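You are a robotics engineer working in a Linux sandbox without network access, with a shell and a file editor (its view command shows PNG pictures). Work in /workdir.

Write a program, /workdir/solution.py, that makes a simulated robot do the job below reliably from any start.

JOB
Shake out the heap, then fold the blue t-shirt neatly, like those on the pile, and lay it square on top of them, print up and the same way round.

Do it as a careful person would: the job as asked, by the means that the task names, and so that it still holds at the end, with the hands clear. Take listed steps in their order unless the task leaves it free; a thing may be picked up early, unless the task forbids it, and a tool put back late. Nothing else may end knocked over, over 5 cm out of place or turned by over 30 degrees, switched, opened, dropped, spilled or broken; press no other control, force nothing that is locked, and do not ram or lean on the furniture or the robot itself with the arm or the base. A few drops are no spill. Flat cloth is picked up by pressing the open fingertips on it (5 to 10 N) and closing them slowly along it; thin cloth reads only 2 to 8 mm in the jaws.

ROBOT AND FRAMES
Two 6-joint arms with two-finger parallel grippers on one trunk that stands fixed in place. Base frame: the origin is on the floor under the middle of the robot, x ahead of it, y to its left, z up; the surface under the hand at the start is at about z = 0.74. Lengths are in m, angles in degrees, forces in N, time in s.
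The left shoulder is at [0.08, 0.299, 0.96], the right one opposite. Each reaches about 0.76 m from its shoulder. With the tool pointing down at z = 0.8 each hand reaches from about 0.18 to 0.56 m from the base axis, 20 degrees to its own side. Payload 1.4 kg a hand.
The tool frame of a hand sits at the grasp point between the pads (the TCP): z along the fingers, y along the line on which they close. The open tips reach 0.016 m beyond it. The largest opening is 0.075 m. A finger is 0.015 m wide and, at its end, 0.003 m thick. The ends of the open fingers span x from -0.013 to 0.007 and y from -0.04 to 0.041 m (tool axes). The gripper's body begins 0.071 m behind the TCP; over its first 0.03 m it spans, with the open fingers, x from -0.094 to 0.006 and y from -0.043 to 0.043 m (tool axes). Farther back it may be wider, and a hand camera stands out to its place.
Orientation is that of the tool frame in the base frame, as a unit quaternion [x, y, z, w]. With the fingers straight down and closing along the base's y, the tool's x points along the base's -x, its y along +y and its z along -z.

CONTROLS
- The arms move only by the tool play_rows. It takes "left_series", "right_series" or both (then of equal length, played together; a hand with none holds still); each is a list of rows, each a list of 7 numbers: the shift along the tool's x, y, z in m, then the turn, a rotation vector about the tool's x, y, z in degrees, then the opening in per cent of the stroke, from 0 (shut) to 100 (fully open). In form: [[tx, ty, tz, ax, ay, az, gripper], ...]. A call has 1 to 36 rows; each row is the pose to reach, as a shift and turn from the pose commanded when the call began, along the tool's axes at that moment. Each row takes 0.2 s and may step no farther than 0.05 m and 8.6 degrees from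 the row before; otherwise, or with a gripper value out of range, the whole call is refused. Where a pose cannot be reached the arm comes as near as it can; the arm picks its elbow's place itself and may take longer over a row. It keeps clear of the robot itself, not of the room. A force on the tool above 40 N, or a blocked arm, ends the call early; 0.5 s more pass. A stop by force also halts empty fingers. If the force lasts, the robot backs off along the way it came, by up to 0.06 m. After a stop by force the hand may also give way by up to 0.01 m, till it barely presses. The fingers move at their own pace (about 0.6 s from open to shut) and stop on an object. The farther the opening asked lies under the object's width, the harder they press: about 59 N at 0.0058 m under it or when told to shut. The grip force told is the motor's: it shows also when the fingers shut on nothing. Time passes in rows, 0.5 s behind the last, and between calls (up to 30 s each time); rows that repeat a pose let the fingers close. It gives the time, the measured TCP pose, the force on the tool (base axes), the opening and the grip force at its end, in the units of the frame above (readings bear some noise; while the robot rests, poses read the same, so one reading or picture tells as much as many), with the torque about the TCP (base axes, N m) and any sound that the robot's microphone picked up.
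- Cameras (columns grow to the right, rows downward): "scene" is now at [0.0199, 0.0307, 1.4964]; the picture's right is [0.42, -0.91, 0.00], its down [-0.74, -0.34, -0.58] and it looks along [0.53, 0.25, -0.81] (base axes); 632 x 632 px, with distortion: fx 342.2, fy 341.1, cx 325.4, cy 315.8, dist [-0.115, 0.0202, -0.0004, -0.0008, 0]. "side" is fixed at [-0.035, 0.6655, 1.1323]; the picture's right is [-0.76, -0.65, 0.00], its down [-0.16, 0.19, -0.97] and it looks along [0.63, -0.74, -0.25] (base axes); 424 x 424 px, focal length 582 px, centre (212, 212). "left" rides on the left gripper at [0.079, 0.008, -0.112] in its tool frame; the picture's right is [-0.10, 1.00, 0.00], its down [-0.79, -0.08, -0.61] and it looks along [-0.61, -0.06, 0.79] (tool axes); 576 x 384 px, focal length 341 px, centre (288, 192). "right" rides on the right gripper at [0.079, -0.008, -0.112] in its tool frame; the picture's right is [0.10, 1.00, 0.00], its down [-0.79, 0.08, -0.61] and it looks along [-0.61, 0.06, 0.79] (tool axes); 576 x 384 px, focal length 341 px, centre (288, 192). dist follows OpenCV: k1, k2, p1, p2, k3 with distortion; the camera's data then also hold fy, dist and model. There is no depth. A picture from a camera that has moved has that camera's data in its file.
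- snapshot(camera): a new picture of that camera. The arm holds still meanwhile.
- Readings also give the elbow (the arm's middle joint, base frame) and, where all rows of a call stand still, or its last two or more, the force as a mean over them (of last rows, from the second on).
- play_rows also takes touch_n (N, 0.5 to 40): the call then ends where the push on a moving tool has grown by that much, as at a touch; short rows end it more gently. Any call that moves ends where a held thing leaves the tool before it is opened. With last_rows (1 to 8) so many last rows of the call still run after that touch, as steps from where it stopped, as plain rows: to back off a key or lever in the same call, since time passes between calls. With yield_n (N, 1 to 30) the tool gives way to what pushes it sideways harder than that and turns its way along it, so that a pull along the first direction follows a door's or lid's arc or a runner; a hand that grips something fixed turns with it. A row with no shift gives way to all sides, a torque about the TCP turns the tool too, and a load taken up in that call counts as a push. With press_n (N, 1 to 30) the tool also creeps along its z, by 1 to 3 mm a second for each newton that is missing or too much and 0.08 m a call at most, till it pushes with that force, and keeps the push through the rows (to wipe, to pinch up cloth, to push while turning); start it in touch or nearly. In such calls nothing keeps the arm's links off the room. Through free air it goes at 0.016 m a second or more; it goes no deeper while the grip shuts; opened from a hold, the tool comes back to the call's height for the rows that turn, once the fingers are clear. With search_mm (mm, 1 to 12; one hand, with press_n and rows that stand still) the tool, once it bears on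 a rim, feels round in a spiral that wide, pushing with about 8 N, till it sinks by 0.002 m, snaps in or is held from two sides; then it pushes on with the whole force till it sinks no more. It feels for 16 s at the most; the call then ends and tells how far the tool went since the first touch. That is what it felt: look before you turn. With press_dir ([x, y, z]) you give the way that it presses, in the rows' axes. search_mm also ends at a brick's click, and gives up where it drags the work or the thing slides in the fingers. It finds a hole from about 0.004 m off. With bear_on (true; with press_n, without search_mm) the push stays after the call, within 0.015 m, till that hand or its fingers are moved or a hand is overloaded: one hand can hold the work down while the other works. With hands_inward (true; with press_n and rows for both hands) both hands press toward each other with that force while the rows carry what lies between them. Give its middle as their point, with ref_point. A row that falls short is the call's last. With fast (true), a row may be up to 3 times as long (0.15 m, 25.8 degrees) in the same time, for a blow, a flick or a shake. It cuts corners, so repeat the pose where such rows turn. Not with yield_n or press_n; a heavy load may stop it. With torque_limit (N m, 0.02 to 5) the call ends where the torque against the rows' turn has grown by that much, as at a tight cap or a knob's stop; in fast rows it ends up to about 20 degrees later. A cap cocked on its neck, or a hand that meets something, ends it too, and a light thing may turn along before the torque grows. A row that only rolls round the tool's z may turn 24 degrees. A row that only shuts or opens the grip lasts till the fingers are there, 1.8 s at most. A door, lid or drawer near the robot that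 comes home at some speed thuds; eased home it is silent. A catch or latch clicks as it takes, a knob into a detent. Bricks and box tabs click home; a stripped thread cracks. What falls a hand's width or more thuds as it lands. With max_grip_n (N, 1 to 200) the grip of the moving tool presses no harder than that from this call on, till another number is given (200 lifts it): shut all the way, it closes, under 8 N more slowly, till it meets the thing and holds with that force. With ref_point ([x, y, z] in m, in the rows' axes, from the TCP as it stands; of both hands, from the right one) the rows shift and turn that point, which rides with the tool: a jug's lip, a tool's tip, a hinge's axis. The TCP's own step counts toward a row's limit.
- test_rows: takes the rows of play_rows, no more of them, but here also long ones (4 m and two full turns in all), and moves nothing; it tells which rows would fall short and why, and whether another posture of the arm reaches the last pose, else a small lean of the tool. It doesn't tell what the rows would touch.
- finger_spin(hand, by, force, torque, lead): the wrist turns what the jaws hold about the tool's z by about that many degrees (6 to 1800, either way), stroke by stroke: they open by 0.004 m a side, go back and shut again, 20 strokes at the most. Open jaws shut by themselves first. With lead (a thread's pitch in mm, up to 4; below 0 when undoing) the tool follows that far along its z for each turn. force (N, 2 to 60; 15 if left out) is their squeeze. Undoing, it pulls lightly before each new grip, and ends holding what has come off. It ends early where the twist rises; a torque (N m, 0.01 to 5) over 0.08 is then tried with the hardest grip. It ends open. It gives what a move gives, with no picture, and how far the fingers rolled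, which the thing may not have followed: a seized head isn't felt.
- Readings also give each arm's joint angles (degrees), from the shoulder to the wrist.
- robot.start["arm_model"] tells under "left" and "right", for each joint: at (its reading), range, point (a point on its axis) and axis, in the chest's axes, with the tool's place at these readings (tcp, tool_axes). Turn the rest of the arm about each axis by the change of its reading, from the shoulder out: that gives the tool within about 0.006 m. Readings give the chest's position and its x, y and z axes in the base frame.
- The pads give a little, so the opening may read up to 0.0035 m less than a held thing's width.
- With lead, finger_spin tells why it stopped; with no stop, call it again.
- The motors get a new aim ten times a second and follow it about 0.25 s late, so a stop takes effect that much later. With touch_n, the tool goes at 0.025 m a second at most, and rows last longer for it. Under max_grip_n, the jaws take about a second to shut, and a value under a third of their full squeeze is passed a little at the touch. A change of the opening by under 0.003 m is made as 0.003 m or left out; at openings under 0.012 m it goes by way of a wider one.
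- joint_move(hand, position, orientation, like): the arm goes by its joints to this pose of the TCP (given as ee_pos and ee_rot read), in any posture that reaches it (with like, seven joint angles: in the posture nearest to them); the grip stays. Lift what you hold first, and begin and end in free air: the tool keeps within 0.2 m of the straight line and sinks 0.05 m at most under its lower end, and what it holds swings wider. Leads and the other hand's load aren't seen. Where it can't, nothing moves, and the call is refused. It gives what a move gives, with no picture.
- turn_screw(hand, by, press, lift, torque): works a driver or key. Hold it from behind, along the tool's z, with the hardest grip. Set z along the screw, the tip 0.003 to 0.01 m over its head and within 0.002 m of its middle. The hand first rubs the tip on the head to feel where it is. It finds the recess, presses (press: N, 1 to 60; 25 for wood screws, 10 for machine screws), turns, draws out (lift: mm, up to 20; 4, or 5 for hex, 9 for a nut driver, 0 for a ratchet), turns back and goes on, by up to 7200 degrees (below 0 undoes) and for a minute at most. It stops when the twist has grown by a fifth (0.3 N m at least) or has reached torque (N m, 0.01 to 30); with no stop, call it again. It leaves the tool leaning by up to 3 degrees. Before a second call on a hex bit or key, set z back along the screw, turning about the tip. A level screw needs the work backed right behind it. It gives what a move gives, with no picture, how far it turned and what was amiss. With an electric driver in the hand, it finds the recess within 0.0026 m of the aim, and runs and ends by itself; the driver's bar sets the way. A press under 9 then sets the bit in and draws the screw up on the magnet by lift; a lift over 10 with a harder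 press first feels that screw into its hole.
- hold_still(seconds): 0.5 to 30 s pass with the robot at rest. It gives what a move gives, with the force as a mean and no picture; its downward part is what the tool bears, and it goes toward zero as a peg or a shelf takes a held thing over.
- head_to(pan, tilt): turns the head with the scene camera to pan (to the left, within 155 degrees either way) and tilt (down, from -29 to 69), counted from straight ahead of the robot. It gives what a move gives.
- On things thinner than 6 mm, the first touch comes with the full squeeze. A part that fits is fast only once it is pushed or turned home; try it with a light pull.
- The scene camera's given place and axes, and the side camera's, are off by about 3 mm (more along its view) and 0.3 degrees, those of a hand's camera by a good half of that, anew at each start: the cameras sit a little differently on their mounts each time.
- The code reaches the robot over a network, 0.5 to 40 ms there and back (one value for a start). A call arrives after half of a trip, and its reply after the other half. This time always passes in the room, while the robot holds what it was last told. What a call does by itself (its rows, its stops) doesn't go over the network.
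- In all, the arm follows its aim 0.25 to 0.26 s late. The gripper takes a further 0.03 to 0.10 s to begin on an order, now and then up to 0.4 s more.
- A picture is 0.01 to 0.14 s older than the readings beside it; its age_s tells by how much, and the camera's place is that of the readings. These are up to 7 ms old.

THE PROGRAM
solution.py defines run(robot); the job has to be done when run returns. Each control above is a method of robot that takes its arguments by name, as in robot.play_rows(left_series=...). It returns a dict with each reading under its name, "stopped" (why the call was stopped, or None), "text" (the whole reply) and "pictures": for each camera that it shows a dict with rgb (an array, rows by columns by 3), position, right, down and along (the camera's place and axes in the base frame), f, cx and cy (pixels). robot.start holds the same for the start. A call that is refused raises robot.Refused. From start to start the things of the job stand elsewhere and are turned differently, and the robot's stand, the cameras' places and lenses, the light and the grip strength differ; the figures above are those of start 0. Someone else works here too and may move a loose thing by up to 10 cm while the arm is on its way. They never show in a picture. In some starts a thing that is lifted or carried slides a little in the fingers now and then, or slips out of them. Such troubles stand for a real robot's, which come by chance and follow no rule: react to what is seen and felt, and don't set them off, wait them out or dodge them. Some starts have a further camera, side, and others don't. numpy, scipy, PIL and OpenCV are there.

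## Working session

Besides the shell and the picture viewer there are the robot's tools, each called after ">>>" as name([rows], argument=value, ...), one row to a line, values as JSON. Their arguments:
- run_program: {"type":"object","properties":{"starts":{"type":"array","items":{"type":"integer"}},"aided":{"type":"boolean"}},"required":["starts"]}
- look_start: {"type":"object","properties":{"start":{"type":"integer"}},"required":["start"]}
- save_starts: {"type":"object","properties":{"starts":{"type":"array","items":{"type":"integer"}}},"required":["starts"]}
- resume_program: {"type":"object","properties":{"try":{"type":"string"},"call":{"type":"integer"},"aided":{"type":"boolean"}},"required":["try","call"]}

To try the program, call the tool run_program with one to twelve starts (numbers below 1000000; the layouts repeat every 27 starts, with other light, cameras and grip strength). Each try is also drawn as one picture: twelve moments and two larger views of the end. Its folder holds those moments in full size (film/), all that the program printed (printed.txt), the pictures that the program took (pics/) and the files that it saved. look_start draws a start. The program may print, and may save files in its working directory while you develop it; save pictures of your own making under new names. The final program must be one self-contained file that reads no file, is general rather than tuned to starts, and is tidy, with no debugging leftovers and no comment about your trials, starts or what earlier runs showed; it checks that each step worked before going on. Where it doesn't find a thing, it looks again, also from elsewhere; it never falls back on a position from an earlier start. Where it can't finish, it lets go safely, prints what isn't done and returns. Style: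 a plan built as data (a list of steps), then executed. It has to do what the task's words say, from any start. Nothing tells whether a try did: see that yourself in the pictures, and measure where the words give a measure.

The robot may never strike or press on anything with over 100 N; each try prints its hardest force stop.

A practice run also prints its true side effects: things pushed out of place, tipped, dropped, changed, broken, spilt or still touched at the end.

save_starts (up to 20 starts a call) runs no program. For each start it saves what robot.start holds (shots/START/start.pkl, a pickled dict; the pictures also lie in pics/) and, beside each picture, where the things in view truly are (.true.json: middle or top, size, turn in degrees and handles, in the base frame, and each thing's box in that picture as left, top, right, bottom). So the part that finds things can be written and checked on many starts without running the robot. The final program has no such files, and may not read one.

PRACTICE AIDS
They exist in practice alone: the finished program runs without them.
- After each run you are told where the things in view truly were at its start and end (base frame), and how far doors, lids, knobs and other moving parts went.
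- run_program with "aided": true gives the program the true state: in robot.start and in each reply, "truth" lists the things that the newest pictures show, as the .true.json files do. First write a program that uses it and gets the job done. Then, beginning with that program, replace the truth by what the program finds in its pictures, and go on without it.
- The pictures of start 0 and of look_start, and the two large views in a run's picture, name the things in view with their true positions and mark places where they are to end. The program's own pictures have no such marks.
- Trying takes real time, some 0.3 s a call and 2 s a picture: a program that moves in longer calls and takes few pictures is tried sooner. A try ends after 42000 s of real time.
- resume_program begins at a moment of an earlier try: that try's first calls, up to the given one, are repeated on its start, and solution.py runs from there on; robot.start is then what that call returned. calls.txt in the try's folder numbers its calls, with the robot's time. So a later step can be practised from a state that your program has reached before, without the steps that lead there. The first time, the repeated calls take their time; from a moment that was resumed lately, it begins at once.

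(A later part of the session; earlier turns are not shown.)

View /workdir/tmp/a.jpg

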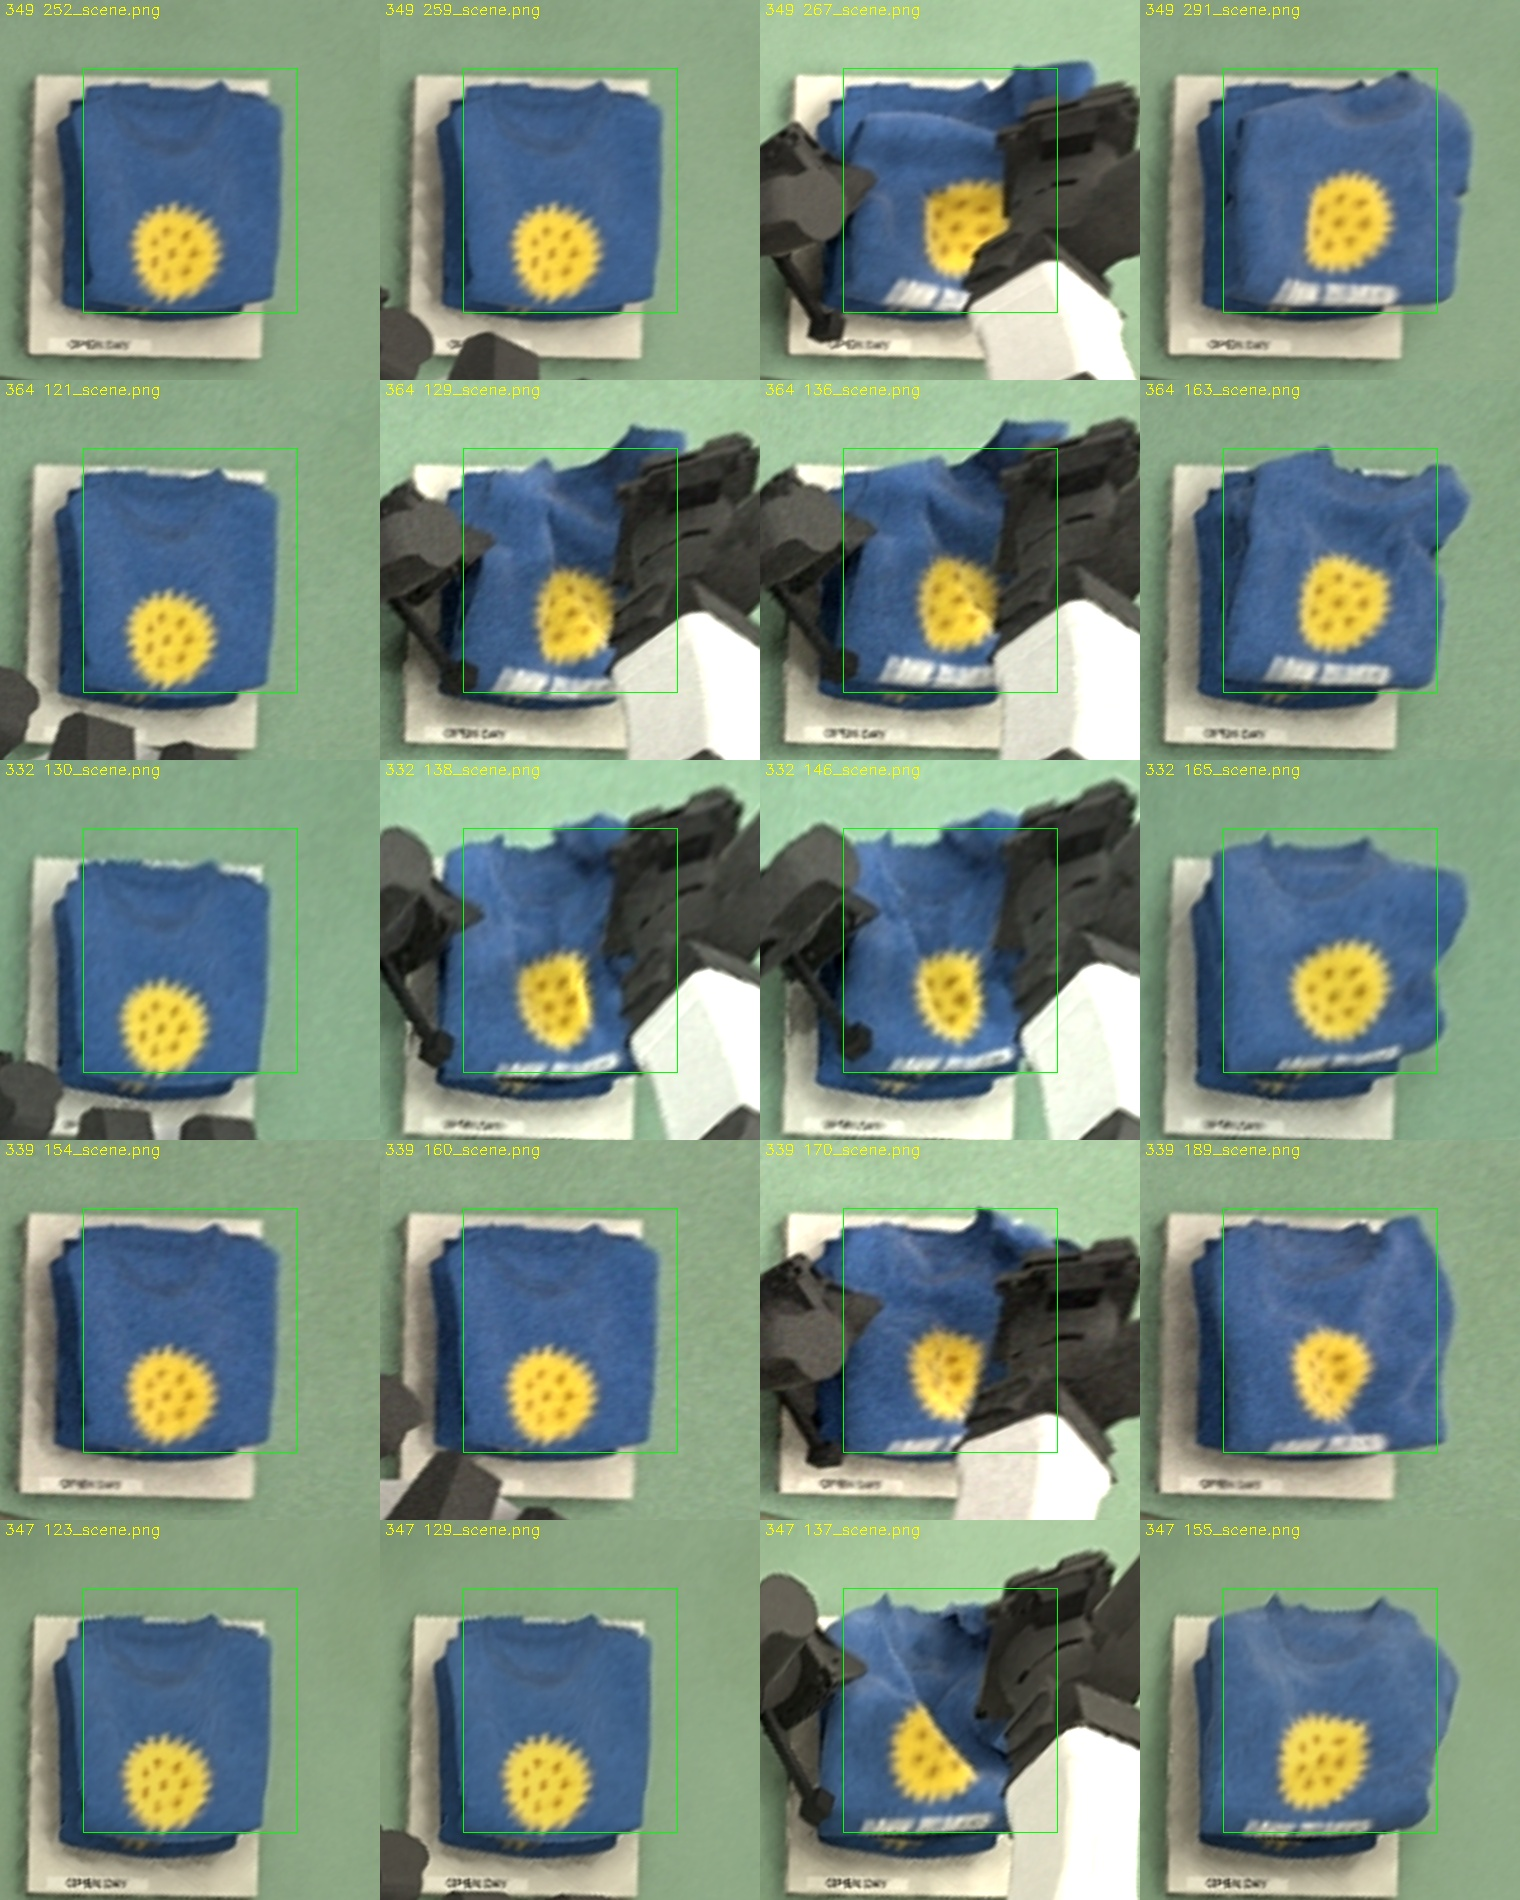

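```bash
cd /workdir; ls runs | grep -E "^0(59|6[0-9]|7[0-5])" | tr '\n' ' '; grep -n -i "skew" dev/p3_0{42,47,58,59,64}_old.py | cut -c1-190 | head -50; sed -n 1,47p dev/p1_arm.py; sed -n 76,113p dev/p1_arm.py; sed -n 122,260p dev/p1_arm.py; cat dev/d_tail.py; cut -c1-300 dev/seen_now.py; cat dev/seen2.py
```

```text
059_start297 059_start299 059_start300 059_start301 059_start302 059_start305 059_start306 059_start308 059_start310 059_start312 059_start320 059_start322 060_start305 061_start320 062_start320 063_start305 064_start310 065_start310 066_start305 067_start310 068_start320 069_start310 070_start322 071_start322 072_start310 073_start323 073_start325 073_start330 073_start332 073_start334 073_start338 073_start339 073_start341 073_start342 073_start344 073_start346 073_start347 074_start332 075_start332 dev/p3_042_old.py:14:SCOOP_BANK, SCOOP_SKEW = 62, 40
dev/p3_042_old.py:188:    def scoop(self, edges, inward, skew, bite, thickness):
dev/p3_042_old.py:189:        """Slides each hand's lower finger inward under a point of an edge, pointing askew to its way, and grips all layers.
dev/p3_042_old.py:194:            arms.play({hand: [(lying(hand, edges[hand] + way * unit(inward[hand]) - errors[hand][:2], level[hand] + height, inward[hand] + skew * SIDE[hand]), opening)
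dev/p3_042_old.py:630:        def inward(frame, skew=SCOOP_SKEW):
dev/p3_042_old.py:631:            return {hand: frame.angle + (skew - 90) * SIDE[hand] for hand in HANDS}
dev/p3_042_old.py:651:        felt = self.scoop(edges, inward(start, 0), SCOOP_SKEW, 0.04 + 0.005 * again, ALL_LAYERS - 0.0006 * again)
dev/p3_047_old.py:14:SCOOP_BANK, SCOOP_SKEW = 62, 40
dev/p3_047_old.py:188:    def scoop(self, edges, inward, skew, bite, thickness):
dev/p3_047_old.py:189:        """Slides each hand's lower finger inward under a point of an edge, pointing askew to its way, and grips all layers.
dev/p3_047_old.py:194:            arms.play({hand: [(lying(hand, edges[hand] + way * unit(inward[hand]) - errors[hand][:2], level[hand] + height, inward[hand] + skew * SIDE[hand]), opening)
dev/p3_047_old.py:656:        def inward(frame, skew=SCOOP_SKEW):
dev/p3_047_old.py:657:            return {hand: frame.angle + (skew - 90) * SIDE[hand] for hand in HANDS}
dev/p3_047_old.py:677:        felt = self.scoop(edges, inward(start, 0), SCOOP_SKEW, 0.04 + 0.005 * again, ALL_LAYERS - 0.0006 * again)
dev/p3_058_old.py:14:SCOOP_BANK, SCOOP_SKEW = 66, 40
dev/p3_058_old.py:190:    def scoop(self, edges, inward, skew, bite, thickness):
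dev/p3_058_old.py:191:        """Slides each hand's lower finger inward under a point of an edge, pointing askew to its way, and grips all layers.
dev/p3_058_old.py:196:            arms.play({hand: [(lying(hand, edges[hand] + way * unit(inward[hand]) - errors[hand][:2], level[hand] + height, inward[hand] + skew * SIDE[hand]), opening)
dev/p3_058_old.py:675:        def inward(frame, skew=SCOOP_SKEW):
dev/p3_058_old.py:676:            return {hand: frame.angle + (skew - 90) * SIDE[hand] for hand in HANDS}
dev/p3_058_old.py:697:        felt, bites = self.scoop(edges, inward(start, 0), SCOOP_SKEW, 0.042, ALL_LAYERS - 0.0005 * again)
dev/p3_059_old.py:14:SCOOP_BANK, SCOOP_SKEW = 66, 40
dev/p3_059_old.py:190:    def scoop(self, edges, inward, skew, bite, thickness):
dev/p3_059_old.py:191:        """Slides each hand's lower finger inward under a point of an edge, pointing askew to its way, and grips all layers.
dev/p3_059_old.py:196:            arms.play({hand: [(lying(hand, edges[hand] + way * unit(inward[hand]) - errors[hand][:2], level[hand] + height, inward[hand] + skew * SIDE[hand]), opening)
dev/p3_059_old.py:675:        def inward(frame, skew=SCOOP_SKEW):
dev/p3_059_old.py:676:            return {hand: frame.angle + (skew - 90) * SIDE[hand] for hand in HANDS}
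dev/p3_059_old.py:697:        felt, bites = self.scoop(edges, inward(start, 0), SCOOP_SKEW, 0.042, ALL_LAYERS - 0.0005 * again)
dev/p3_064_old.py:16:SCOOP_BANK, SCOOP_SKEW = 66, 40
dev/p3_064_old.py:219:    def scoop(self, edges, inward, skew, bite, thickness):
dev/p3_064_old.py:220:        """Slides each hand's lower finger under a point of an edge, pointing askew to its way, and grips all layers.
dev/p3_064_old.py:227:            return lying(hand, point, level[hand] + height, inward[hand] + skew * SIDE[hand])
dev/p3_064_old.py:770:        def inward(frame, skew=SCOOP_SKEW):
dev/p3_064_old.py:771:            return {hand: frame.angle + (skew - 90) * SIDE[hand] for hand in HANDS}
dev/p3_064_old.py:794:        felt, bites = self.scoop(edges, inward(start, 0), SCOOP_SKEW, 0.042, ALL_LAYERS - 0.0005 * again)
class Trouble(Exception):
    """A step did not work out."""


def heading(vector):
    return math.degrees(math.atan2(vector[1], vector[0]))


def unit(angle):
    return np.array([math.cos(math.radians(angle)), math.sin(math.radians(angle))])


def wrap(angle):
    return (angle + 180) % 360 - 180


def distance(a, b):
    return float(np.linalg.norm(np.asarray(a) - b))


def to_base(origin, angle, points):
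    """Points given along and to the left of a heading, in the base frame."""
    return origin + np.asarray(points) @ np.array([unit(angle), unit(angle + 90)])


def to_local(origin, angle, points):
    return (np.asarray(points) - origin) @ np.array([unit(angle), unit(angle + 90)]).T


# ---------------------------------------------------------------- arm geometry
# A pose is (x, y, z, yaw, tilt, bank): the fingertips are at x, y, z and pinch a ridge that runs along the heading yaw.
# The fingers lean from straight down by tilt toward that heading, and by bank about the ridge to its left.

SHOULDER = {"left": np.array([0.06, 0.3, 0.96]), "right": np.array([0.06, -0.3, 0.96])}
UPPER_ARM, FOREARM, FOREARM_BEND = 0.264, math.hypot(0.245, 0.06), math.atan2(0.06, 0.245)
JOINT_LOW, JOINT_HIGH = np.array([-140, -60, 6, -82, 10, -110]), np.array([140, 110, 164, 82, 170, 110])
PLATE_LOW, PLATE_HIGH = np.array([-0.3, -0.42, 0.765]), np.array([0.157, 0.42, 0.842])
PINCH_REACH, FINGERTIP, ARM_GAP, NO_PILE = 0.675, 0.016, 0.035, (np.array([9.0, 0.0]), 0)
# An arm is taken as balls round six points along its forearm and these five on its hand, the last at the camera.
HAND_POINTS = np.array([[0, 0, -0.016], [-0.02, 0, -0.061], [-0.042, 0, -0.106], [-0.044, 0, -0.146],
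                        [0.079, 0, -0.128]])
RADII_AT_PLATE = np.array([0.04] * 4 + [0.069] * 2 + [0.033, 0.059, 0.059, 0.068, 0.058])
RADII_AT_ARM = np.array([0.075, 0.051, 0.051, 0.051, 0.03, 0.064, 0.025, 0.028, 0.039, 0.044, 0.008])
RADII_AT_PILE = np.array([0.04] * 6 + [-1, 0.018, 0.062, 0.06, 0.034])
RISES_AT_PILE = np.array([0.018] * 6 + [0, 0.018, 0, 0, 0.018])


def solve_arm(hand, poses):
    """Joint angles, spare reach, and points along the forearm and hand."""
    axes = tool_axes(poses)
    x, y, z = np.moveaxis(axes, -1, 0)
    wrist = poses[:, :3] - 0.1823 * z - 0.044 * x - SHOULDER[hand]
    swing = np.arctan2(wrist[:, 1], wrist[:, 0])
    out, up = np.stack([np.cos(swing), np.sin(swing), 0 * swing], axis=-1), np.array([0.0, 0.0, 1.0])
    aside = np.arcsin(np.clip(z[:, 1] * out[:, 0] - z[:, 0] * out[:, 1], -1, 1))
    pitch = np.arctan2(-z[:, 2], (z * out).sum(axis=1))
    r, h = (wrist * out).sum(axis=1) - 0.02 - 0.074 * np.cos(pitch), wrist[:, 2] + 0.074 * np.sin(pitch)
    d = np.clip(np.hypot(r, h), 0.02, UPPER_ARM + FOREARM - 1e-6)
    upper = np.arctan2(h, r) + np.arccos((UPPER_ARM**2 + d * d - FOREARM**2) / (2 * UPPER_ARM * d))
    fore = upper - np.arccos((d * d - UPPER_ARM**2 - FOREARM**2) / (2 * UPPER_ARM * FOREARM)) - FOREARM_BEND
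    level = -out * np.sin(pitch)[:, None] - up * np.cos(pitch)[:, None]
    roll = np.arctan2(-(y * level).sum(axis=1), (x * level).sum(axis=1))
    joints = np.stack([swing, np.pi / 2 - upper, upper - fore, pitch + fore, np.pi / 2 + aside, roll], axis=-1)
    elbow = out * (0.02 + UPPER_ARM * np.cos(upper))[:, None] + up * UPPER_ARM * np.sin(upper)[:, None]
    forearm_end = out * (r + 0.02)[:, None] + up * h[:, None]
    arm = np.stack([elbow + t * (forearm_end - elbow) for t in (0, 0.25, 0.5, 0.75, 1)] + [wrist], axis=1)
    on_hand = poses[:, None, :3] + np.einsum("kj,nij->nki", HAND_POINTS, axes)
    points = np.concatenate([SHOULDER[hand] + arm, on_hand], axis=1)
    return np.degrees(joints), UPPER_ARM + FOREARM - np.hypot(r, h), points


def arm_gaps(left_poses, right_poses):
    """The gap between the arms for each left pose (rows) with each right pose (columns)."""
    left, right = solve_arm("left", left_poses)[2], solve_arm("right", right_poses)[2]
    gaps = cdist(left.reshape(-1, 3), right.reshape(-1, 3)).reshape(*left.shape[:2], *right.shape[:2])
    return (gaps - RADII_AT_ARM[:, None, None] - RADII_AT_ARM).min(axis=(1, 3))


# Changes to try on a pose that is not allowed, the smallest first.
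TURNS = np.array(sorted(itertools.product([0], [0], [0], range(-120, 121, 6), range(-120, 121, 3), [0]),
                        key=np.linalg.norm), float)
BANKED_TURNS = np.array(sorted(itertools.product([0], [0], [0, 0.015, 0.03], *[range(-60, 61, 6)] * 3),
                               key=lambda turn: math.hypot(1200 * turn[2], *turn[3:])))


class Arms:
    """Plays paths of poses and keeps track of what each hand was last told."""

    def __init__(self, robot):
        self.robot, self.reading = robot, robot.start
        self.pose, self.frame, self.unsure, self.pile = {}, {}, set(), NO_PILE
        self.opening = {hand: 100.0 if self.width(hand) > 0.01 else 0.0 for hand in HANDS}
        for hand in HANDS:
            self.adopt_reading(hand)

    def position(self, hand):
        turn = Rotation.from_quat(self.reading[hand + "_ee_rot"])
        return self.reading[hand + "_ee_pos"] + turn.apply([0, 0, FINGERTIP])

    def width(self, hand):
        return self.reading[hand + "_gripper_width"]

    def holds(self, hand):
        return self.opening[hand] < 10 and self.width(hand) > ONE_LAYER

    def adopt_reading(self, hand):
        turn = Rotation.from_quat(self.reading[hand + "_ee_rot"])
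        self.pose[hand] = pose_of(self.position(hand), turn)
        self.frame[hand] = (np.array(self.reading[hand + "_ee_pos"]), turn.as_matrix())
        self.unsure.add(hand)

    def anchor(self, hand):
        """Tells a hand its pose outright, so that later shifts start from a known place."""
        place, axes = self.frame[hand]
        orientation = Rotation.from_matrix(axes).as_quat()
        self.reading = self.robot.joint_move(hand=hand, position=place.tolist(), orientation=orientation.tolist())
        self.unsure.discard(hand)

    def allowed(self, hand, poses):
        """Which poses are in reach and keep the hand off table, pile, base plate and its own shoulder."""
        joints, spare, points = solve_arm(hand, poses)
        to_plate = np.linalg.norm(points - np.clip(points, PLATE_LOW, PLATE_HIGH), axis=-1) - RADII_AT_PLATE
        beside_pile = np.linalg.norm((np.abs(to_local(*self.pile, points[..., :2])) - FOLDED / 2).clip(0), axis=-1)
        ground = np.where(beside_pile[:, 6:7] < 0.015, PILE_TOP + 0.012, TABLE)
        heights = points[..., 2] + (ground - poses[:, 2:3]).clip(0)
        to_pile = np.hypot(beside_pile, (heights - PILE_TOP - RISES_AT_PILE).clip(0)) - RADII_AT_PILE
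        to_shoulder = np.linalg.norm(points[:, 4:] - SHOULDER[hand], axis=-1)
        return ((spare > 0.006) & np.all((joints > JOINT_LOW) & (joints < JOINT_HIGH), axis=1)
                & (np.abs(poses[:, 4] - 55) < 71) & (np.abs(poses[:, 5]) < 85) & (heights[:, -1] > TABLE + 0.038)
                & (to_plate.min(axis=1) > 0.008) & (to_pile.min(axis=1) > 0) & (to_shoulder.min(axis=1) > 0.12))

    def near_poses(self, hand, pose, count):
        """Some allowed poses at this place, or else at the nearest place that has any; the least turned first."""
        pose, turns = np.array(pose, float), BANKED_TURNS if pose[5] else TURNS
        for _ in range(40):
            options = np.empty((0, 6))
            for some in np.split(turns, [200, 1000]):
                options = np.vstack([options, (pose + some)[self.allowed(hand, pose + some)]])
                if len(options) >= count:
                    break
            if len(options):
                return options[:count]
            away = pose[:2] - SHOULDER[hand][:2]
            too_far = np.linalg.norm(away) > 0.5 and pose[0] > 0.24
            pose[:2] += 0.006 * (-away / np.linalg.norm(away) if too_far else unit(0))
        raise Trouble(f"the {hand} hand cannot reach its place")

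    def resolved(self, wishes):
        """Allowed poses near the wished ones that keep the arms apart, and the gap between the arms."""
        poses = {hand: np.array(wishes.get(hand, self.pose[hand]), float)[None] for hand in HANDS}
        if all(self.allowed(hand, poses[hand])[0] for hand in wishes) and arm_gaps(*poses.values()) > ARM_GAP:
            return {hand: poses[hand][0] for hand in wishes}, ARM_GAP
        for count, stride in ((6, 1), (60, 1), (300, 5)):
            left, right = (self.near_poses(hand, poses[hand][0], count)[::stride] if hand in wishes else poses[hand]
                           for hand in HANDS)
            gaps = arm_gaps(left, right)
            if gaps.max() > ARM_GAP:
                break
        turned = [np.linalg.norm((some - poses[hand])[:, 3:], axis=1) for hand, some in zip(HANDS, (left, right))]
        cost = np.hypot(turned[0][:, None], turned[1]) + 3000 * np.maximum(ARM_GAP - gaps, 0)
        i, j = np.unravel_index(np.argmin(cost), cost.shape)
        return {hand: pose for hand, pose in zip(HANDS, (left[i], right[j])) if hand in wishes}, gaps[i, j]

    def rows_through(self, paths, step, turn):
        """Pose and opening of each hand, row by row, along waypoints (pose, opening); None keeps what was."""
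        def needed(a, b):
            steps = max(distance(a[hand][:3], b[hand][:3]) for hand in a) / step
            turns = max(turn_between(a[hand], b[hand]) for hand in a) / turn
            return max(1, math.ceil(max(steps, turns) - 0.03))

        def settled(row):
            poses = self.resolved({hand: state[:6] for hand, state in row.items()})[0]
            return {hand: np.append(poses[hand], row[hand][6]) for hand in row}

        def between(a, b, count):
            return [{hand: a[hand] + (b[hand] - a[hand]) * k / count for hand in a} for k in range(1, count + 1)]

        def after(state, pose, opening):
            return np.append(state[:6] if pose is None else pose, state[6] if opening is None else opening)

        rows = [{hand: np.append(self.pose[hand], self.opening[hand]) for hand in paths}]
        for waypoint in zip(*paths.values()):
            goal = {hand: after(rows[-1][hand], *change) for hand, change in zip(paths, waypoint)}
            if all(pose is None for pose, _ in waypoint):
                rows.append(goal)
                continue
            goal = settled(goal)
            for row in [settled(row) for row in between(rows[-1], goal, needed(rows[-1], goal))[:-1]] + [goal]:
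                rows += between(rows[-1], row, needed(rows[-1], row))
        return rows[1:]

    def play(self, paths, speed=0.225):
        """Moves the named hands together through their waypoints."""
        fast, shortfalls = speed > 0.24, 0
        limits = speed * 0.2, min(24.0, 34 * speed) if fast else 8.0
        rows = self.rows_through(paths, *limits)
        while rows:
            played = self.play_rows(rows[:36], fast)
            rows = rows[played:]
            if self.reading["stopped"]:
                raise Trouble(self.reading["stopped"])
            if "out of reach" in self.reading["text"]:
                shortfalls += 1
                if shortfalls > 4:
                    raise Trouble("an arm keeps falling short of its path")
                rest = {hand: [(row[hand][:6], row[hand][6]) for row in rows] for hand in paths}
                rows = self.rows_through(rest, *limits)

    def play_rows(self, rows, fast):
        """Plays rows in one call and returns how many of them were played."""
        series = {}
        for hand in rows[0]:
            origin, axes = self.frame[hand]
            series[hand + "_series"] = [
                [*((tool_frame(row[hand])[0] - origin) @ axes).tolist(),
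                 *Rotation.from_matrix(axes.T @ tool_axes(row[hand])).as_rotvec(degrees=True).tolist(),
                 float(np.clip(row[hand][6], 0, 100))] for row in rows]
        self.reading = self.robot.play_rows(**series, fast=fast)
        cut_short = self.reading["stopped"] or "out of reach" in self.reading["text"]
        last = len(rows) - 1
        if cut_short:
            last = int(np.argmin([sum(distance(row[hand][:3], self.position(hand)) for hand in row) for row in rows]))
        for hand, state in rows[last].items():
            self.pose[hand], self.opening[hand], self.frame[hand] = state[:6].copy(), state[6], tool_frame(state)


_run = run
def inspect(job):
    LOG["fresh"] = 0
    c = job.table.pile[0]; d = unit(heading(c - SHOULDER["left"][:2]))
    job.carry([{"left": facing("left", c - 0.14 * d, z, 50)} for z in (0.95, 0.87, 0.87, 0.87)], speed=0.5)
    job.picture("inspect", "left"); job.park()
def run(robot):
    try: _run(robot); inspect(LOG["job"])
    except TimeUp: log("TIME UP")
    except Exception: log(traceback.format_exc()); print("CRASH")
    log("END", LOG["time"])

SEEN_AT = {199.8: {'left': [[-0.0016, 0.0049, 0.0012, 0.0153, 0.0025, -0.0034], [0.0044, -0.0005, -0.0034, 0.0046, -0.0029, -0.0161], [0.0042, 0.0056, -0.0061, 0.0066, -0.0084, -0.0327], [0.0025, 0.0086, -0.0075, -0.013, 0.0169, -0.0197], [0.0044, 0.0067, -0.0069, -0.0096, 0.0443, -0.0128], [0.005, 
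"""seen2.py TRY:CALL ...: reading errors from the pictures of unaided tries, keyed by the robot's time at that call"""
exec(open('/workdir/dev/lab.py').read())
out={}
for arg in sys.argv[1:]:
    t,call=arg.split(':'); d='/workdir/runs/'+t; calls=[l.split() for l in open(d+'/calls.txt')]
    snaps=[int(c[0]) for c in calls if c[3]=='snapshot']; pics=[p for p in sorted(glob.glob(d+'/pics/*.png')) if '/000_' not in p]; assert len(snaps)==len(pics)
    table=Table(load(pics[0])); seen={h:[np.zeros(6)] for h in HANDS}
    for n,p in zip(snaps,pics):
        if n>int(call): break
        if 'scene' in p: last=p; continue
        hand=p.split('_')[-1][:-4]; cam=load(p); s=SIDE[hand]
        local=np.array([[-0.1*s,1,0],[-0.79,-0.08*s,-0.61],[-0.61,-0.06*s,0.79]])
        R=Rotation.align_vectors([cam['right'],cam['down'],cam['along']],local)[0]; tip=cam['position']+R.apply([-0.079,-0.008*s,0.128])
        view=load(last); shirt=table.shirt(view,TABLE); shirt=table.shirt(view,TABLE+0.0007/shirt.area)
        sw=Rotation.from_euler('z',heading(tip[:2]-SHOULDER[hand][:2]),degrees=True)
        e=reading_error(cam,tip,shirt.marks,sw.apply(np.median(seen[hand],axis=0).reshape(2,3)).ravel()); seen[hand].append(sw.inv().apply(e.reshape(2,3)).ravel())
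    out[float(calls[int(call)-1][1])]={h:[e.round(4).tolist() for e in v[1:]] for h,v in seen.items()}; print(arg,{h:np.median(v,axis=0) for h,v in seen.items()})
open('/workdir/dev/seen_now.py','w').write('\nSEEN_AT = '+repr(out)+'\n')
```

```bash
cd /workdir && cat dev/mock2.py; sed -n 1,60p dev/ik.py; grep -n "def lay_on_pile" -A28 dev/p3_058_old.py; grep -n "def expected_error" -A14 dev/p3_job.py; cat dev/d_log.py; sed -n 1,40p dev/replay.py
```

```text
"""Kinematic stand-in with synthetic pictures: runs every step of the plan."""
import sys,pickle,glob,json,os,numpy as np,cv2,time
from scipy.spatial.transform import Rotation as Rot
sys.path.insert(0,'/workdir/dev')
def loadcam(p):
    cam=json.load(open(p.replace('.png','.json'))); cam={k:(np.array(v) if isinstance(v,list) else v) for k,v in cam.items()}; cam['rgb']=cv2.imread(p)[...,::-1].copy(); return cam
class Mock:
    class Refused(Exception): pass
    def __init__(s,start,pic):
        s.start=pickle.load(open(f'/workdir/shots/{start}/start.pkl','rb')); s.r={k:v for k,v in s.start.items() if k!='pictures'}; s.pic=pic; s.r['stopped']=None; s.r['text']=''
    def play_rows(s,fast=False,**kw):
        n=0
        for h in ('left','right'):
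            rows=kw.get(h+'_series')
            if not rows: continue
            assert 1<=len(rows)<=36; n=len(rows); prev=np.zeros(7); k=3 if fast else 1
            for r in rows:
                r=np.array(r); assert np.linalg.norm(r[:3]-prev[:3])<=0.05*k,(r,prev)
                a=np.degrees((Rot.from_rotvec(prev[3:6],degrees=True).inv()*Rot.from_rotvec(r[3:6],degrees=True)).magnitude()); assert a<=8.6*k,(a,r,prev); prev=r
            R=Rot.from_quat(s.r[h+'_ee_rot']); s.r[h+'_ee_pos']=list(np.array(s.r[h+'_ee_pos'])+R.apply(r[:3])); s.r[h+'_ee_rot']=list((R*Rot.from_rotvec(r[3:6],degrees=True)).as_quat())
            s.r[h+'_gripper_width']=max(0.006,r[6]*0.00075)
        s.r['time']=round(s.r['time']+0.2*n+0.6,1)
        return dict(s.r,pictures={})
    def joint_move(s,hand,position,orientation):
        s.r[hand+'_ee_pos']=position; s.r[hand+'_ee_rot']=orientation; return dict(s.r,pictures={})
    def head_to(s,**kw): return dict(s.r,pictures={})
    def hold_still(s,**kw): return dict(s.r,pictures={})
    def snapshot(s,camera):
        if camera=='side': raise s.Refused()
        return dict(s.r,pictures={camera:loadcam(s.pic)})
if __name__=='__main__':
    src=open('/workdir/solution.py').read()
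    os.makedirs('/workdir/tmp/mock',exist_ok=True); os.chdir('/workdir/tmp/mock')
    if os.path.exists('log.txt'): os.remove('log.txt')
    g={}; exec(compile(src,'/workdir/solution.py','exec'),g)
    class Fake:
        def __init__(s,st):
            GRID=g['GRID']; t=[t for f in glob.glob(f'/workdir/shots/{st}/pics/*.true.json') for t in json.load(open(f))['things'] if t['name']=='folded blue t-shirt' and t['centre'][2]>0.775]
            s.pile=(np.array(t[0]['centre'][:2]),(t[0]['yaw']+90+90)%180-90) if t else (np.array([0.725,-0.13]),45.)
            rot=st in (8,13,15,23,25)
            s.top=((GRID.sum(-1)>0.31)&(GRID.sum(-1)<1.15)&(GRID[...,0]>0.18)) if rot else ((GRID[...,0]>(0.26 if s.pile[0][0]>0.46 else 0.21))&(GRID[...,0]<0.8)&(abs(GRID[...,1]-0.03)<0.55))
            s.top_depth=g['Shape'](s.top).depth
            s.free=g['Shape'](s.top&~np.all(np.abs(g['to_local'](*s.pile,GRID)+[0.008,0])<g['BOARD']/2+0.004,axis=-1))
        def find_pile(s,cam): return s.pile
    RealTable=g['Table']
    for st in map(int,sys.argv[1].split(',')):
        pic=f'/workdir/keep/survey/{st}.png'
        g['Table']=RealTable if os.path.exists(pic) else (lambda cam:Fake(st))
        if not os.path.exists(pic): pic=f'/workdir/shots/{st}/pics/000_scene.png'
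        g['LOG']['limit']=1e9
        job=g['Job'](g['Counting'](Mock(st,pic)))
        def synth(poly,frame,up=True,sun=None):
            m=np.zeros(g['CELLS'],np.uint8); P=((frame.at(np.array(poly))-g['CORNER'])/g['CELL'])[:,::-1].round().astype(np.int32); cv2.fillPoly(m,[P],1)
            sh=g['Shape'](m>0); sh.sun=frame.at(sun or g['SUN']) if up else None; sh.sun_area=0.006*up; sh.marks={}; g['reading_error']=lambda *a:np.zeros(6); job.table.shirt=lambda cam,z=0,t=0,behind_arms=0:sh; g["sun_near"]=lambda c,n,z:n; job.shirt=sh; return sh
        half=[g[k] for k in ('BACK_NECK','COLLAR','SEAM','CUFF_TOP','CUFF_LOW','ARMPIT','HEM')]
        full=half+[(a,-b) for a,b in half[::-1]]
        DEV=[]
        orig=job.arms.resolved
        def spy(w):
            p,gap=orig(w)
            for h in w: DEV.append((h[0],np.linalg.norm((p[h]-w[h])[:3]),np.linalg.norm((p[h]-w[h])[3:]),gap,np.array(w[h]),p[h]))
            return p,gap
        job.arms.resolved=spy
        def step(name,f):
            t=time.process_time(); t0=job.arms.reading['time']; g['log']('STEP',name); DEV.clear()
            try: f(); res='ok'
            except g['Trouble'] as e: res='TROUBLE '+str(e)
            job.let_go()
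            print(name,res,'%.0fs cpu%.1f'%(job.arms.reading['time']-t0,time.process_time()-t),'d%.0f a%.0f g%.0f'%(1000*max(d[1] for d in DEV),max(d[2] for d in DEV),1000*min(d[3] for d in DEV)) if DEV else '',end=' | ',flush=True)
            if name in sys.argv[2:]:
                print()
                for d in DEV:
                    if d[1]>0.001 or d[2]>8: print('   ',d[0],d[4].round(2),(d[5]-d[4]).round(3),'%.3f'%d[3])
        step('survey',lambda:job.survey(0)); g['LOG']['tag']='x'; job.look()
        if 'all' in sys.argv:
            job.shirt=None; step('fetch',lambda:job.fetch(0))
            synth(full,job.flat,False); step('shake',lambda:job.shake_out(0)); job.hem_toward=job.flat.angle; step('spread',lambda:job.spread(0))
            def hem1():
                job.lay_across({'left':job.spreading.at((0.45,0.33)),'right':job.spreading.at((0.02,0.04))}); job.park()
                job.lay_by_hem({'left':job.spreading.at((0.4,0.27)),'right':job.spreading.at((0.1,0.27))}); job.park()
            step('hem1',hem1); step('swing',lambda:job.lay_by_hem(job.shows_hem())); step('back',lambda:job.turn_on_back(job.lies_flat()))
        synth(full,job.flat,True); job.layings=1
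        step('far',lambda:job.fold_far_side(job.lies_on_back()))
        synth([(0.02,0),(0,0.057),(0.018,0.103),(0.47,0.103)]+[(a,-b) for a,b in half[::-1]],job.face_down,False); step('near',lambda:job.fold_near_side(job.has_one_side_in()))
        st_=job.strip.moved(job.strip.own(job.face_down.origin)[0],0)
        rect=[(0.01,0.1),(0.47,0.1),(0.47,-0.1),(0.01,-0.1)]
        synth(rect,st_,False); step('closer',lambda:job.draw_closer(job.is_strip()))
        st_=g['Placing'](st_.at((0.39,0)),st_.angle+6).moved(-0.39,0)
        synth(rect,st_,False); step('half',lambda:job.fold_in_half(job.is_strip()))
        synth([(0,0.1),(0.24,0.1),(0.24,-0.1),(0,-0.1)],g['Placing'](st_.at((0.42,0)),st_.angle+180)); step('turn',lambda:job.turn_packet(job.is_packet()))
        pv=st_.at((0.28,-0.115)); tn=g['PACKET_HEADING']-st_.angle
        synth([(0,0.1),(0.24,0.1),(0.24,-0.1),(0,-0.1)],g['Placing'](g['to_base'](pv,tn,st_.at((0.42,0))-pv),st_.angle+180+tn)); step('pile',lambda:job.lay_on_pile(job.packet_points_away()))
        print('LAYOUT',st,'flat',job.flat.origin.round(2),job.flat.angle,end=' ')
        print('down',job.face_down.origin.round(2),job.face_down.angle,'strip',job.strip.origin.round(2),job.strip.angle,'pile',job.table.pile[0].round(2),round(job.table.pile[1]))
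import numpy as np
from scipy.spatial.transform import Rotation as Rot
BASE={'left':np.array([0.06,0.3,0.96]),'right':np.array([0.06,-0.3,0.96])}
LIM=np.array([[-148,148],[-88,118],[2,175],[-88,88],[2,178],[-118,118]])
L1,L2=0.264,np.hypot(0.245,0.06); A2=np.arctan2(0.06,0.245)
def ik(h,p,R):
    """returns q (yaw, shoulder, elbow, pitch, wyaw, roll), reach slack"""
    M=R.as_matrix(); x,z=M[:,0],M[:,2]
    W=np.asarray(p)-0.1663*z-0.044*x-BASE[h]
    yaw=np.arctan2(W[1],W[0]); er=np.array([np.cos(yaw),np.sin(yaw),0]); et=np.array([-np.sin(yaw),np.cos(yaw),0])
    side=np.arcsin(np.clip(z@et,-1,1)); pitch=np.arctan2(-z[2],z@er)
    r=np.hypot(W[0],W[1])-0.02-0.074*np.cos(pitch); hgt=W[2]+0.074*np.sin(pitch)
    d=np.hypot(r,hgt); slack=L1+L2-d; d=min(d,L1+L2-1e-6)
    up=np.arctan2(hgt,r)+np.arccos(np.clip((L1**2+d*d-L2**2)/(2*L1*d),-1,1))
    fore=up-np.arccos(np.clip((d*d-L1**2-L2**2)/(2*L1*L2),-1,1))-A2
    q2=np.pi/2-up; q4=-fore-q2+np.pi/2; q5=pitch+fore
    x0=-er*np.sin(pitch)-np.array([0,0,1])*np.cos(pitch); y0=np.cross(z,x0)
    roll=np.arctan2(x@y0,x@x0)
    return np.degrees([yaw,q2,q4,q5,np.pi/2+side,roll]),slack
673:    def lay_on_pile(self, found):
674-        """Lifts the folded shirt by its sides, next to the collar, and draws it onto the pile."""
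675-        def inward(frame, skew=SCOOP_SKEW):
676-            return {hand: frame.angle + (skew - 90) * SIDE[hand] for hand in HANDS}
677-
678-        def stage(frame, height, laid, bank=SCOOP_BANK, lifted=1.0):
679-            """Poses that have the fold at a frame's origin and so high over the table, with a share of the shirt laid down."""
680-            poses = {}
681-            for hand, (length, out) in held.items():
682-                point = frame.at((laid * length - (1 - laid) * 0.037, out))
683-                z = felt[hand] + height + 0.018 + (length - 0.003) * (1 - laid**1.4)
684-                poses[hand] = lying(hand, point, z, inward(frame)[hand], bank)
685-                if hand not in flat:  # stretched out, this hand points away from its shoulder and curls its edge inward
686-                    curl = max(0.0, frame.angle - heading(point - SHOULDER[hand][:2])) * laid
687-                    point = within_reach(hand, to_base(point, frame.angle, (-0.014 * laid, 0.04 * laid)), 0.757)
688-                    poses[hand] = blend(poses[hand], facing(hand, point, z + 0.03 * laid, 80 - 20 * laid) + [0, 0, 0, 12 + curl / 2, 0, -1 - curl], lifted)
689-            return poses
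690-
691-        arms, (packet, size), rise = self.arms, found, PILE_TOP - TABLE
692-        start, goal = packet.moved(-size[0] / 2, 0), Placing(*self.table.pile).moved(-size[0] / 2, 0)
693-        flat = HANDS if distance(goal.at((0.175, -0.09)), SHOULDER["right"][:2]) < 0.68 else HANDS[:1]
694-        again, self.scoops = min(self.scoops, 3), self.scoops + 1
695-        sun = start.own(self.shirt.sun)  # the farther it lies from the fold, the shorter is the lower half
696-        edges = self.shirt.inside_edges(start, min(0.175, 0.212 - 0.7 * sun[0]) - 0.01 * (again % 2), 0)
697-        felt, bites = self.scoop(edges, inward(start, 0), SCOOP_SKEW, 0.042, ALL_LAYERS - 0.0005 * again)
698-        self.carry([{hand: at_height(arms.shifted(hand, (0.8 * bites[hand] - 0.012) * unit(start.angle + 90 * SIDE[hand])), felt[hand] + 0.016)
699-                     for hand in HANDS}] * 2, speed=0.2)
700-        start = start.moved(*start.own(sun_near(self.picture("scooped"), self.shirt.sun, TABLE + THICKNESS)) - sun)
701-        held = {hand: start.own(arms.position(hand)[:2]) for hand in HANDS}
185:    def expected_error(self, hand, point):
186-        """Shift and turn by which a hand's reading is likely to be off over a point, from the errors seen so far."""
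187-        return arm_swing(hand, point).apply(np.median(self.errors_seen[hand], axis=0).reshape(2, 3)).ravel()
188-
189-    def sighted_error(self, hand, marks):
190-        tip = self.arms.position(hand)
191-        error = reading_error(self.picture("sight", hand), tip, marks, self.expected_error(hand, tip))
192-        self.errors_seen[hand].append(arm_swing(hand, tip).inv().apply(error.reshape(2, 3)).ravel())
193-        return error[:3]
194-
195-    def pinch(self, points, leans=None, errors=None, level=TABLE, two_layers=()):
196-        """Presses the open fingertips on the cloth and closes them along it.
197-
198-        A hand that catches too little tries farther in.
199-        """
import time, pickle, json, traceback
np.set_printoptions(precision=3, suppress=True, linewidth=200, legacy="1.25")
LOG = {"t0": time.time(), "n": 0, "moves": [], "looks": [], "time": 0, "limit": 900, "step": ""}
def log(*a):
    if a[0] == "STEP": LOG["step"] = a[1]; LOG["fresh"] = 1
    with open("log.txt", "a") as f: print(*a, file=f)
class TimeUp(Exception): pass
class Counting:
    def __init__(s, r): s._r = r; s.start = r.start; s.Refused = r.Refused
    def __getattr__(s, name):
        def f(**kw):
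            early = LOG["step"].startswith(("shake", "spread", "bring"))
            if LOG["time"] > LOG["limit"] + (0 if early else 60 if LOG["step"].startswith(("swing", "turn it on")) else 250) and LOG.pop("fresh", 0): raise TimeUp()
            LOG["fresh"] = 0
            o = getattr(s._r, name)(**kw); LOG["n"] += 1; LOG["last"] = o; LOG["time"] = o.get("time", LOG["time"])
            if name == "joint_move": log("  #%d joint_move" % LOG["n"], o["time"])
            return o
        return f
def log_move(arms, paths, chunk):
    r = arms.reading
    s = f"  #{LOG['n']} t={r['time']} real={time.time()-LOG['t0']:.0f} rows={len(chunk)}" + (f" STOP={r['stopped']}" if r['stopped'] else "")
    gap = min(arm_gaps(row.get('left', arms.pose['left'])[None, :6], row.get('right', arms.pose['right'])[None, :6])[0, 0] for row in chunk)
    if gap < 0.06: s += f" gap={gap:.3f}"
    for h in paths:
        s += f"\n      {h[0]} {arms.pose[h][:3]} y{arms.pose[h][3]:.0f} t{arms.pose[h][4]:.0f} b{arms.pose[h][5]:.0f} err={((arms.position(h)-arms.pose[h][:3])*1000).round().astype(int)} F={np.round(r[h+'_wrist_force']).astype(int)} w={arms.width(h)*1000:.1f}"
    extra = [l for l in r['text'].split('\n') if not l.startswith(('left_', 'right_', 'time', 'chest', 'head', 'left joints allow', 'right joints allow'))]
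    if extra: s += f"\n      TEXT {extra}"
    log(s)
    LOG["moves"].append(dict(n=LOG['n'], rows=chunk, r={k: v for k, v in r.items() if k not in ('pictures', 'arm_model')}))
    pickle.dump(LOG["moves"], open("moves.pkl", "wb"))
TAGS = ["heap", "heap", "laid", "laid", "flat", "flat", "one side", "strip", "strip", "packet", "packet", "final"]
def log_look(reply, tag=""):
    tag = tag or LOG["tag"]
    t = [t for t in reply.get("truth", []) if t["name"] == "blue t-shirt"]
    log(f"  #{LOG['n']} LOOK {tag}", *([{k: v for k, v in t[0].items() if k not in ("name", "corners")}] if t else []))
    LOG["looks"].append(dict(n=LOG['n'], tag=tag, truth=reply.get("truth"), r={k: v for k, v in reply.items() if k not in ('pictures', 'text', 'arm_model', 'truth')}))
    pickle.dump(LOG["looks"], open("looks.pkl", "wb"))


"""replay.py SOURCE RUN...: feeds a try's recorded replies to a program and stores the calls that it makes"""
import sys,pickle,glob,json,os,numpy as np,cv2,io,contextlib,time
sys.path.insert(0,'/workdir/dev')
from mock2 import loadcam
class Done(BaseException): pass
class Replay:
    class Refused(Exception): pass
    def __init__(s,d):
        st=int(d.split('start')[-1]); s.calls=[]
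        s.start=pickle.load(open(f'/workdir/shots/{st if os.path.exists(f"/workdir/shots/{st}") else st%27}/start.pkl','rb'))
        moves={m['n']:m['r'] for m in pickle.load(open(d+'/moves.pkl','rb'))}
        looks=pickle.load(open(d+'/looks.pkl','rb'))
        pics=[p for p in sorted(glob.glob(d+'/pics/*.png')) if not os.path.basename(p).startswith('000')]
        assert len(pics)==len(looks),(len(pics),len(looks))
        looks={l['n']:(l['r'],p) for l,p in zip(looks,pics)}
        s.queue=[]
        for l in open(d+'/calls.txt'):
            n,kind=int(l.split()[0]),l.split()[3]
            s.queue.append(kind)
        # refused snapshots are not counted by the log
        s.moves=[moves[k] for k in sorted(moves)]; s.looks=[looks[k] for k in sorted(looks) if 'side' not in looks[k][1]]
        s.order=[('play_rows' if k in moves else 'snapshot') for k in sorted([*moves,*(k for k in looks if 'side' not in looks[k][1])])]
        s.last=s.start
    def step(s,kind,kw):
        s.calls.append((kind,kw))
        if not s.order or s.order.pop(0)!=kind: raise Done()
    def play_rows(s,**kw):
        while s.order and s.order[0]=='snapshot': s.order.pop(0); s.looks.pop(0)
        s.step('play_rows',kw); s.last=s.moves.pop(0); return s.last
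    def snapshot(s,camera):
        s.step('snapshot',{}); r,p=s.looks.pop(0)
        if camera not in p: raise Done()
        return dict(r,pictures={camera:loadcam(p)})
    def joint_move(s,**kw): s.calls.append(('joint_move',kw)); return s.last
    def head_to(s,**kw): s.calls.append(('head_to',kw)); return s.last
def replay(src,d):
    g={}; exec(compile(open(src).read(),src,'exec'),g); r=Replay(d); out=io.StringIO(); end='returned'
    with contextlib.redirect_stdout(out):
        try: g['run'](r)
        except Done: end='diverged'
```

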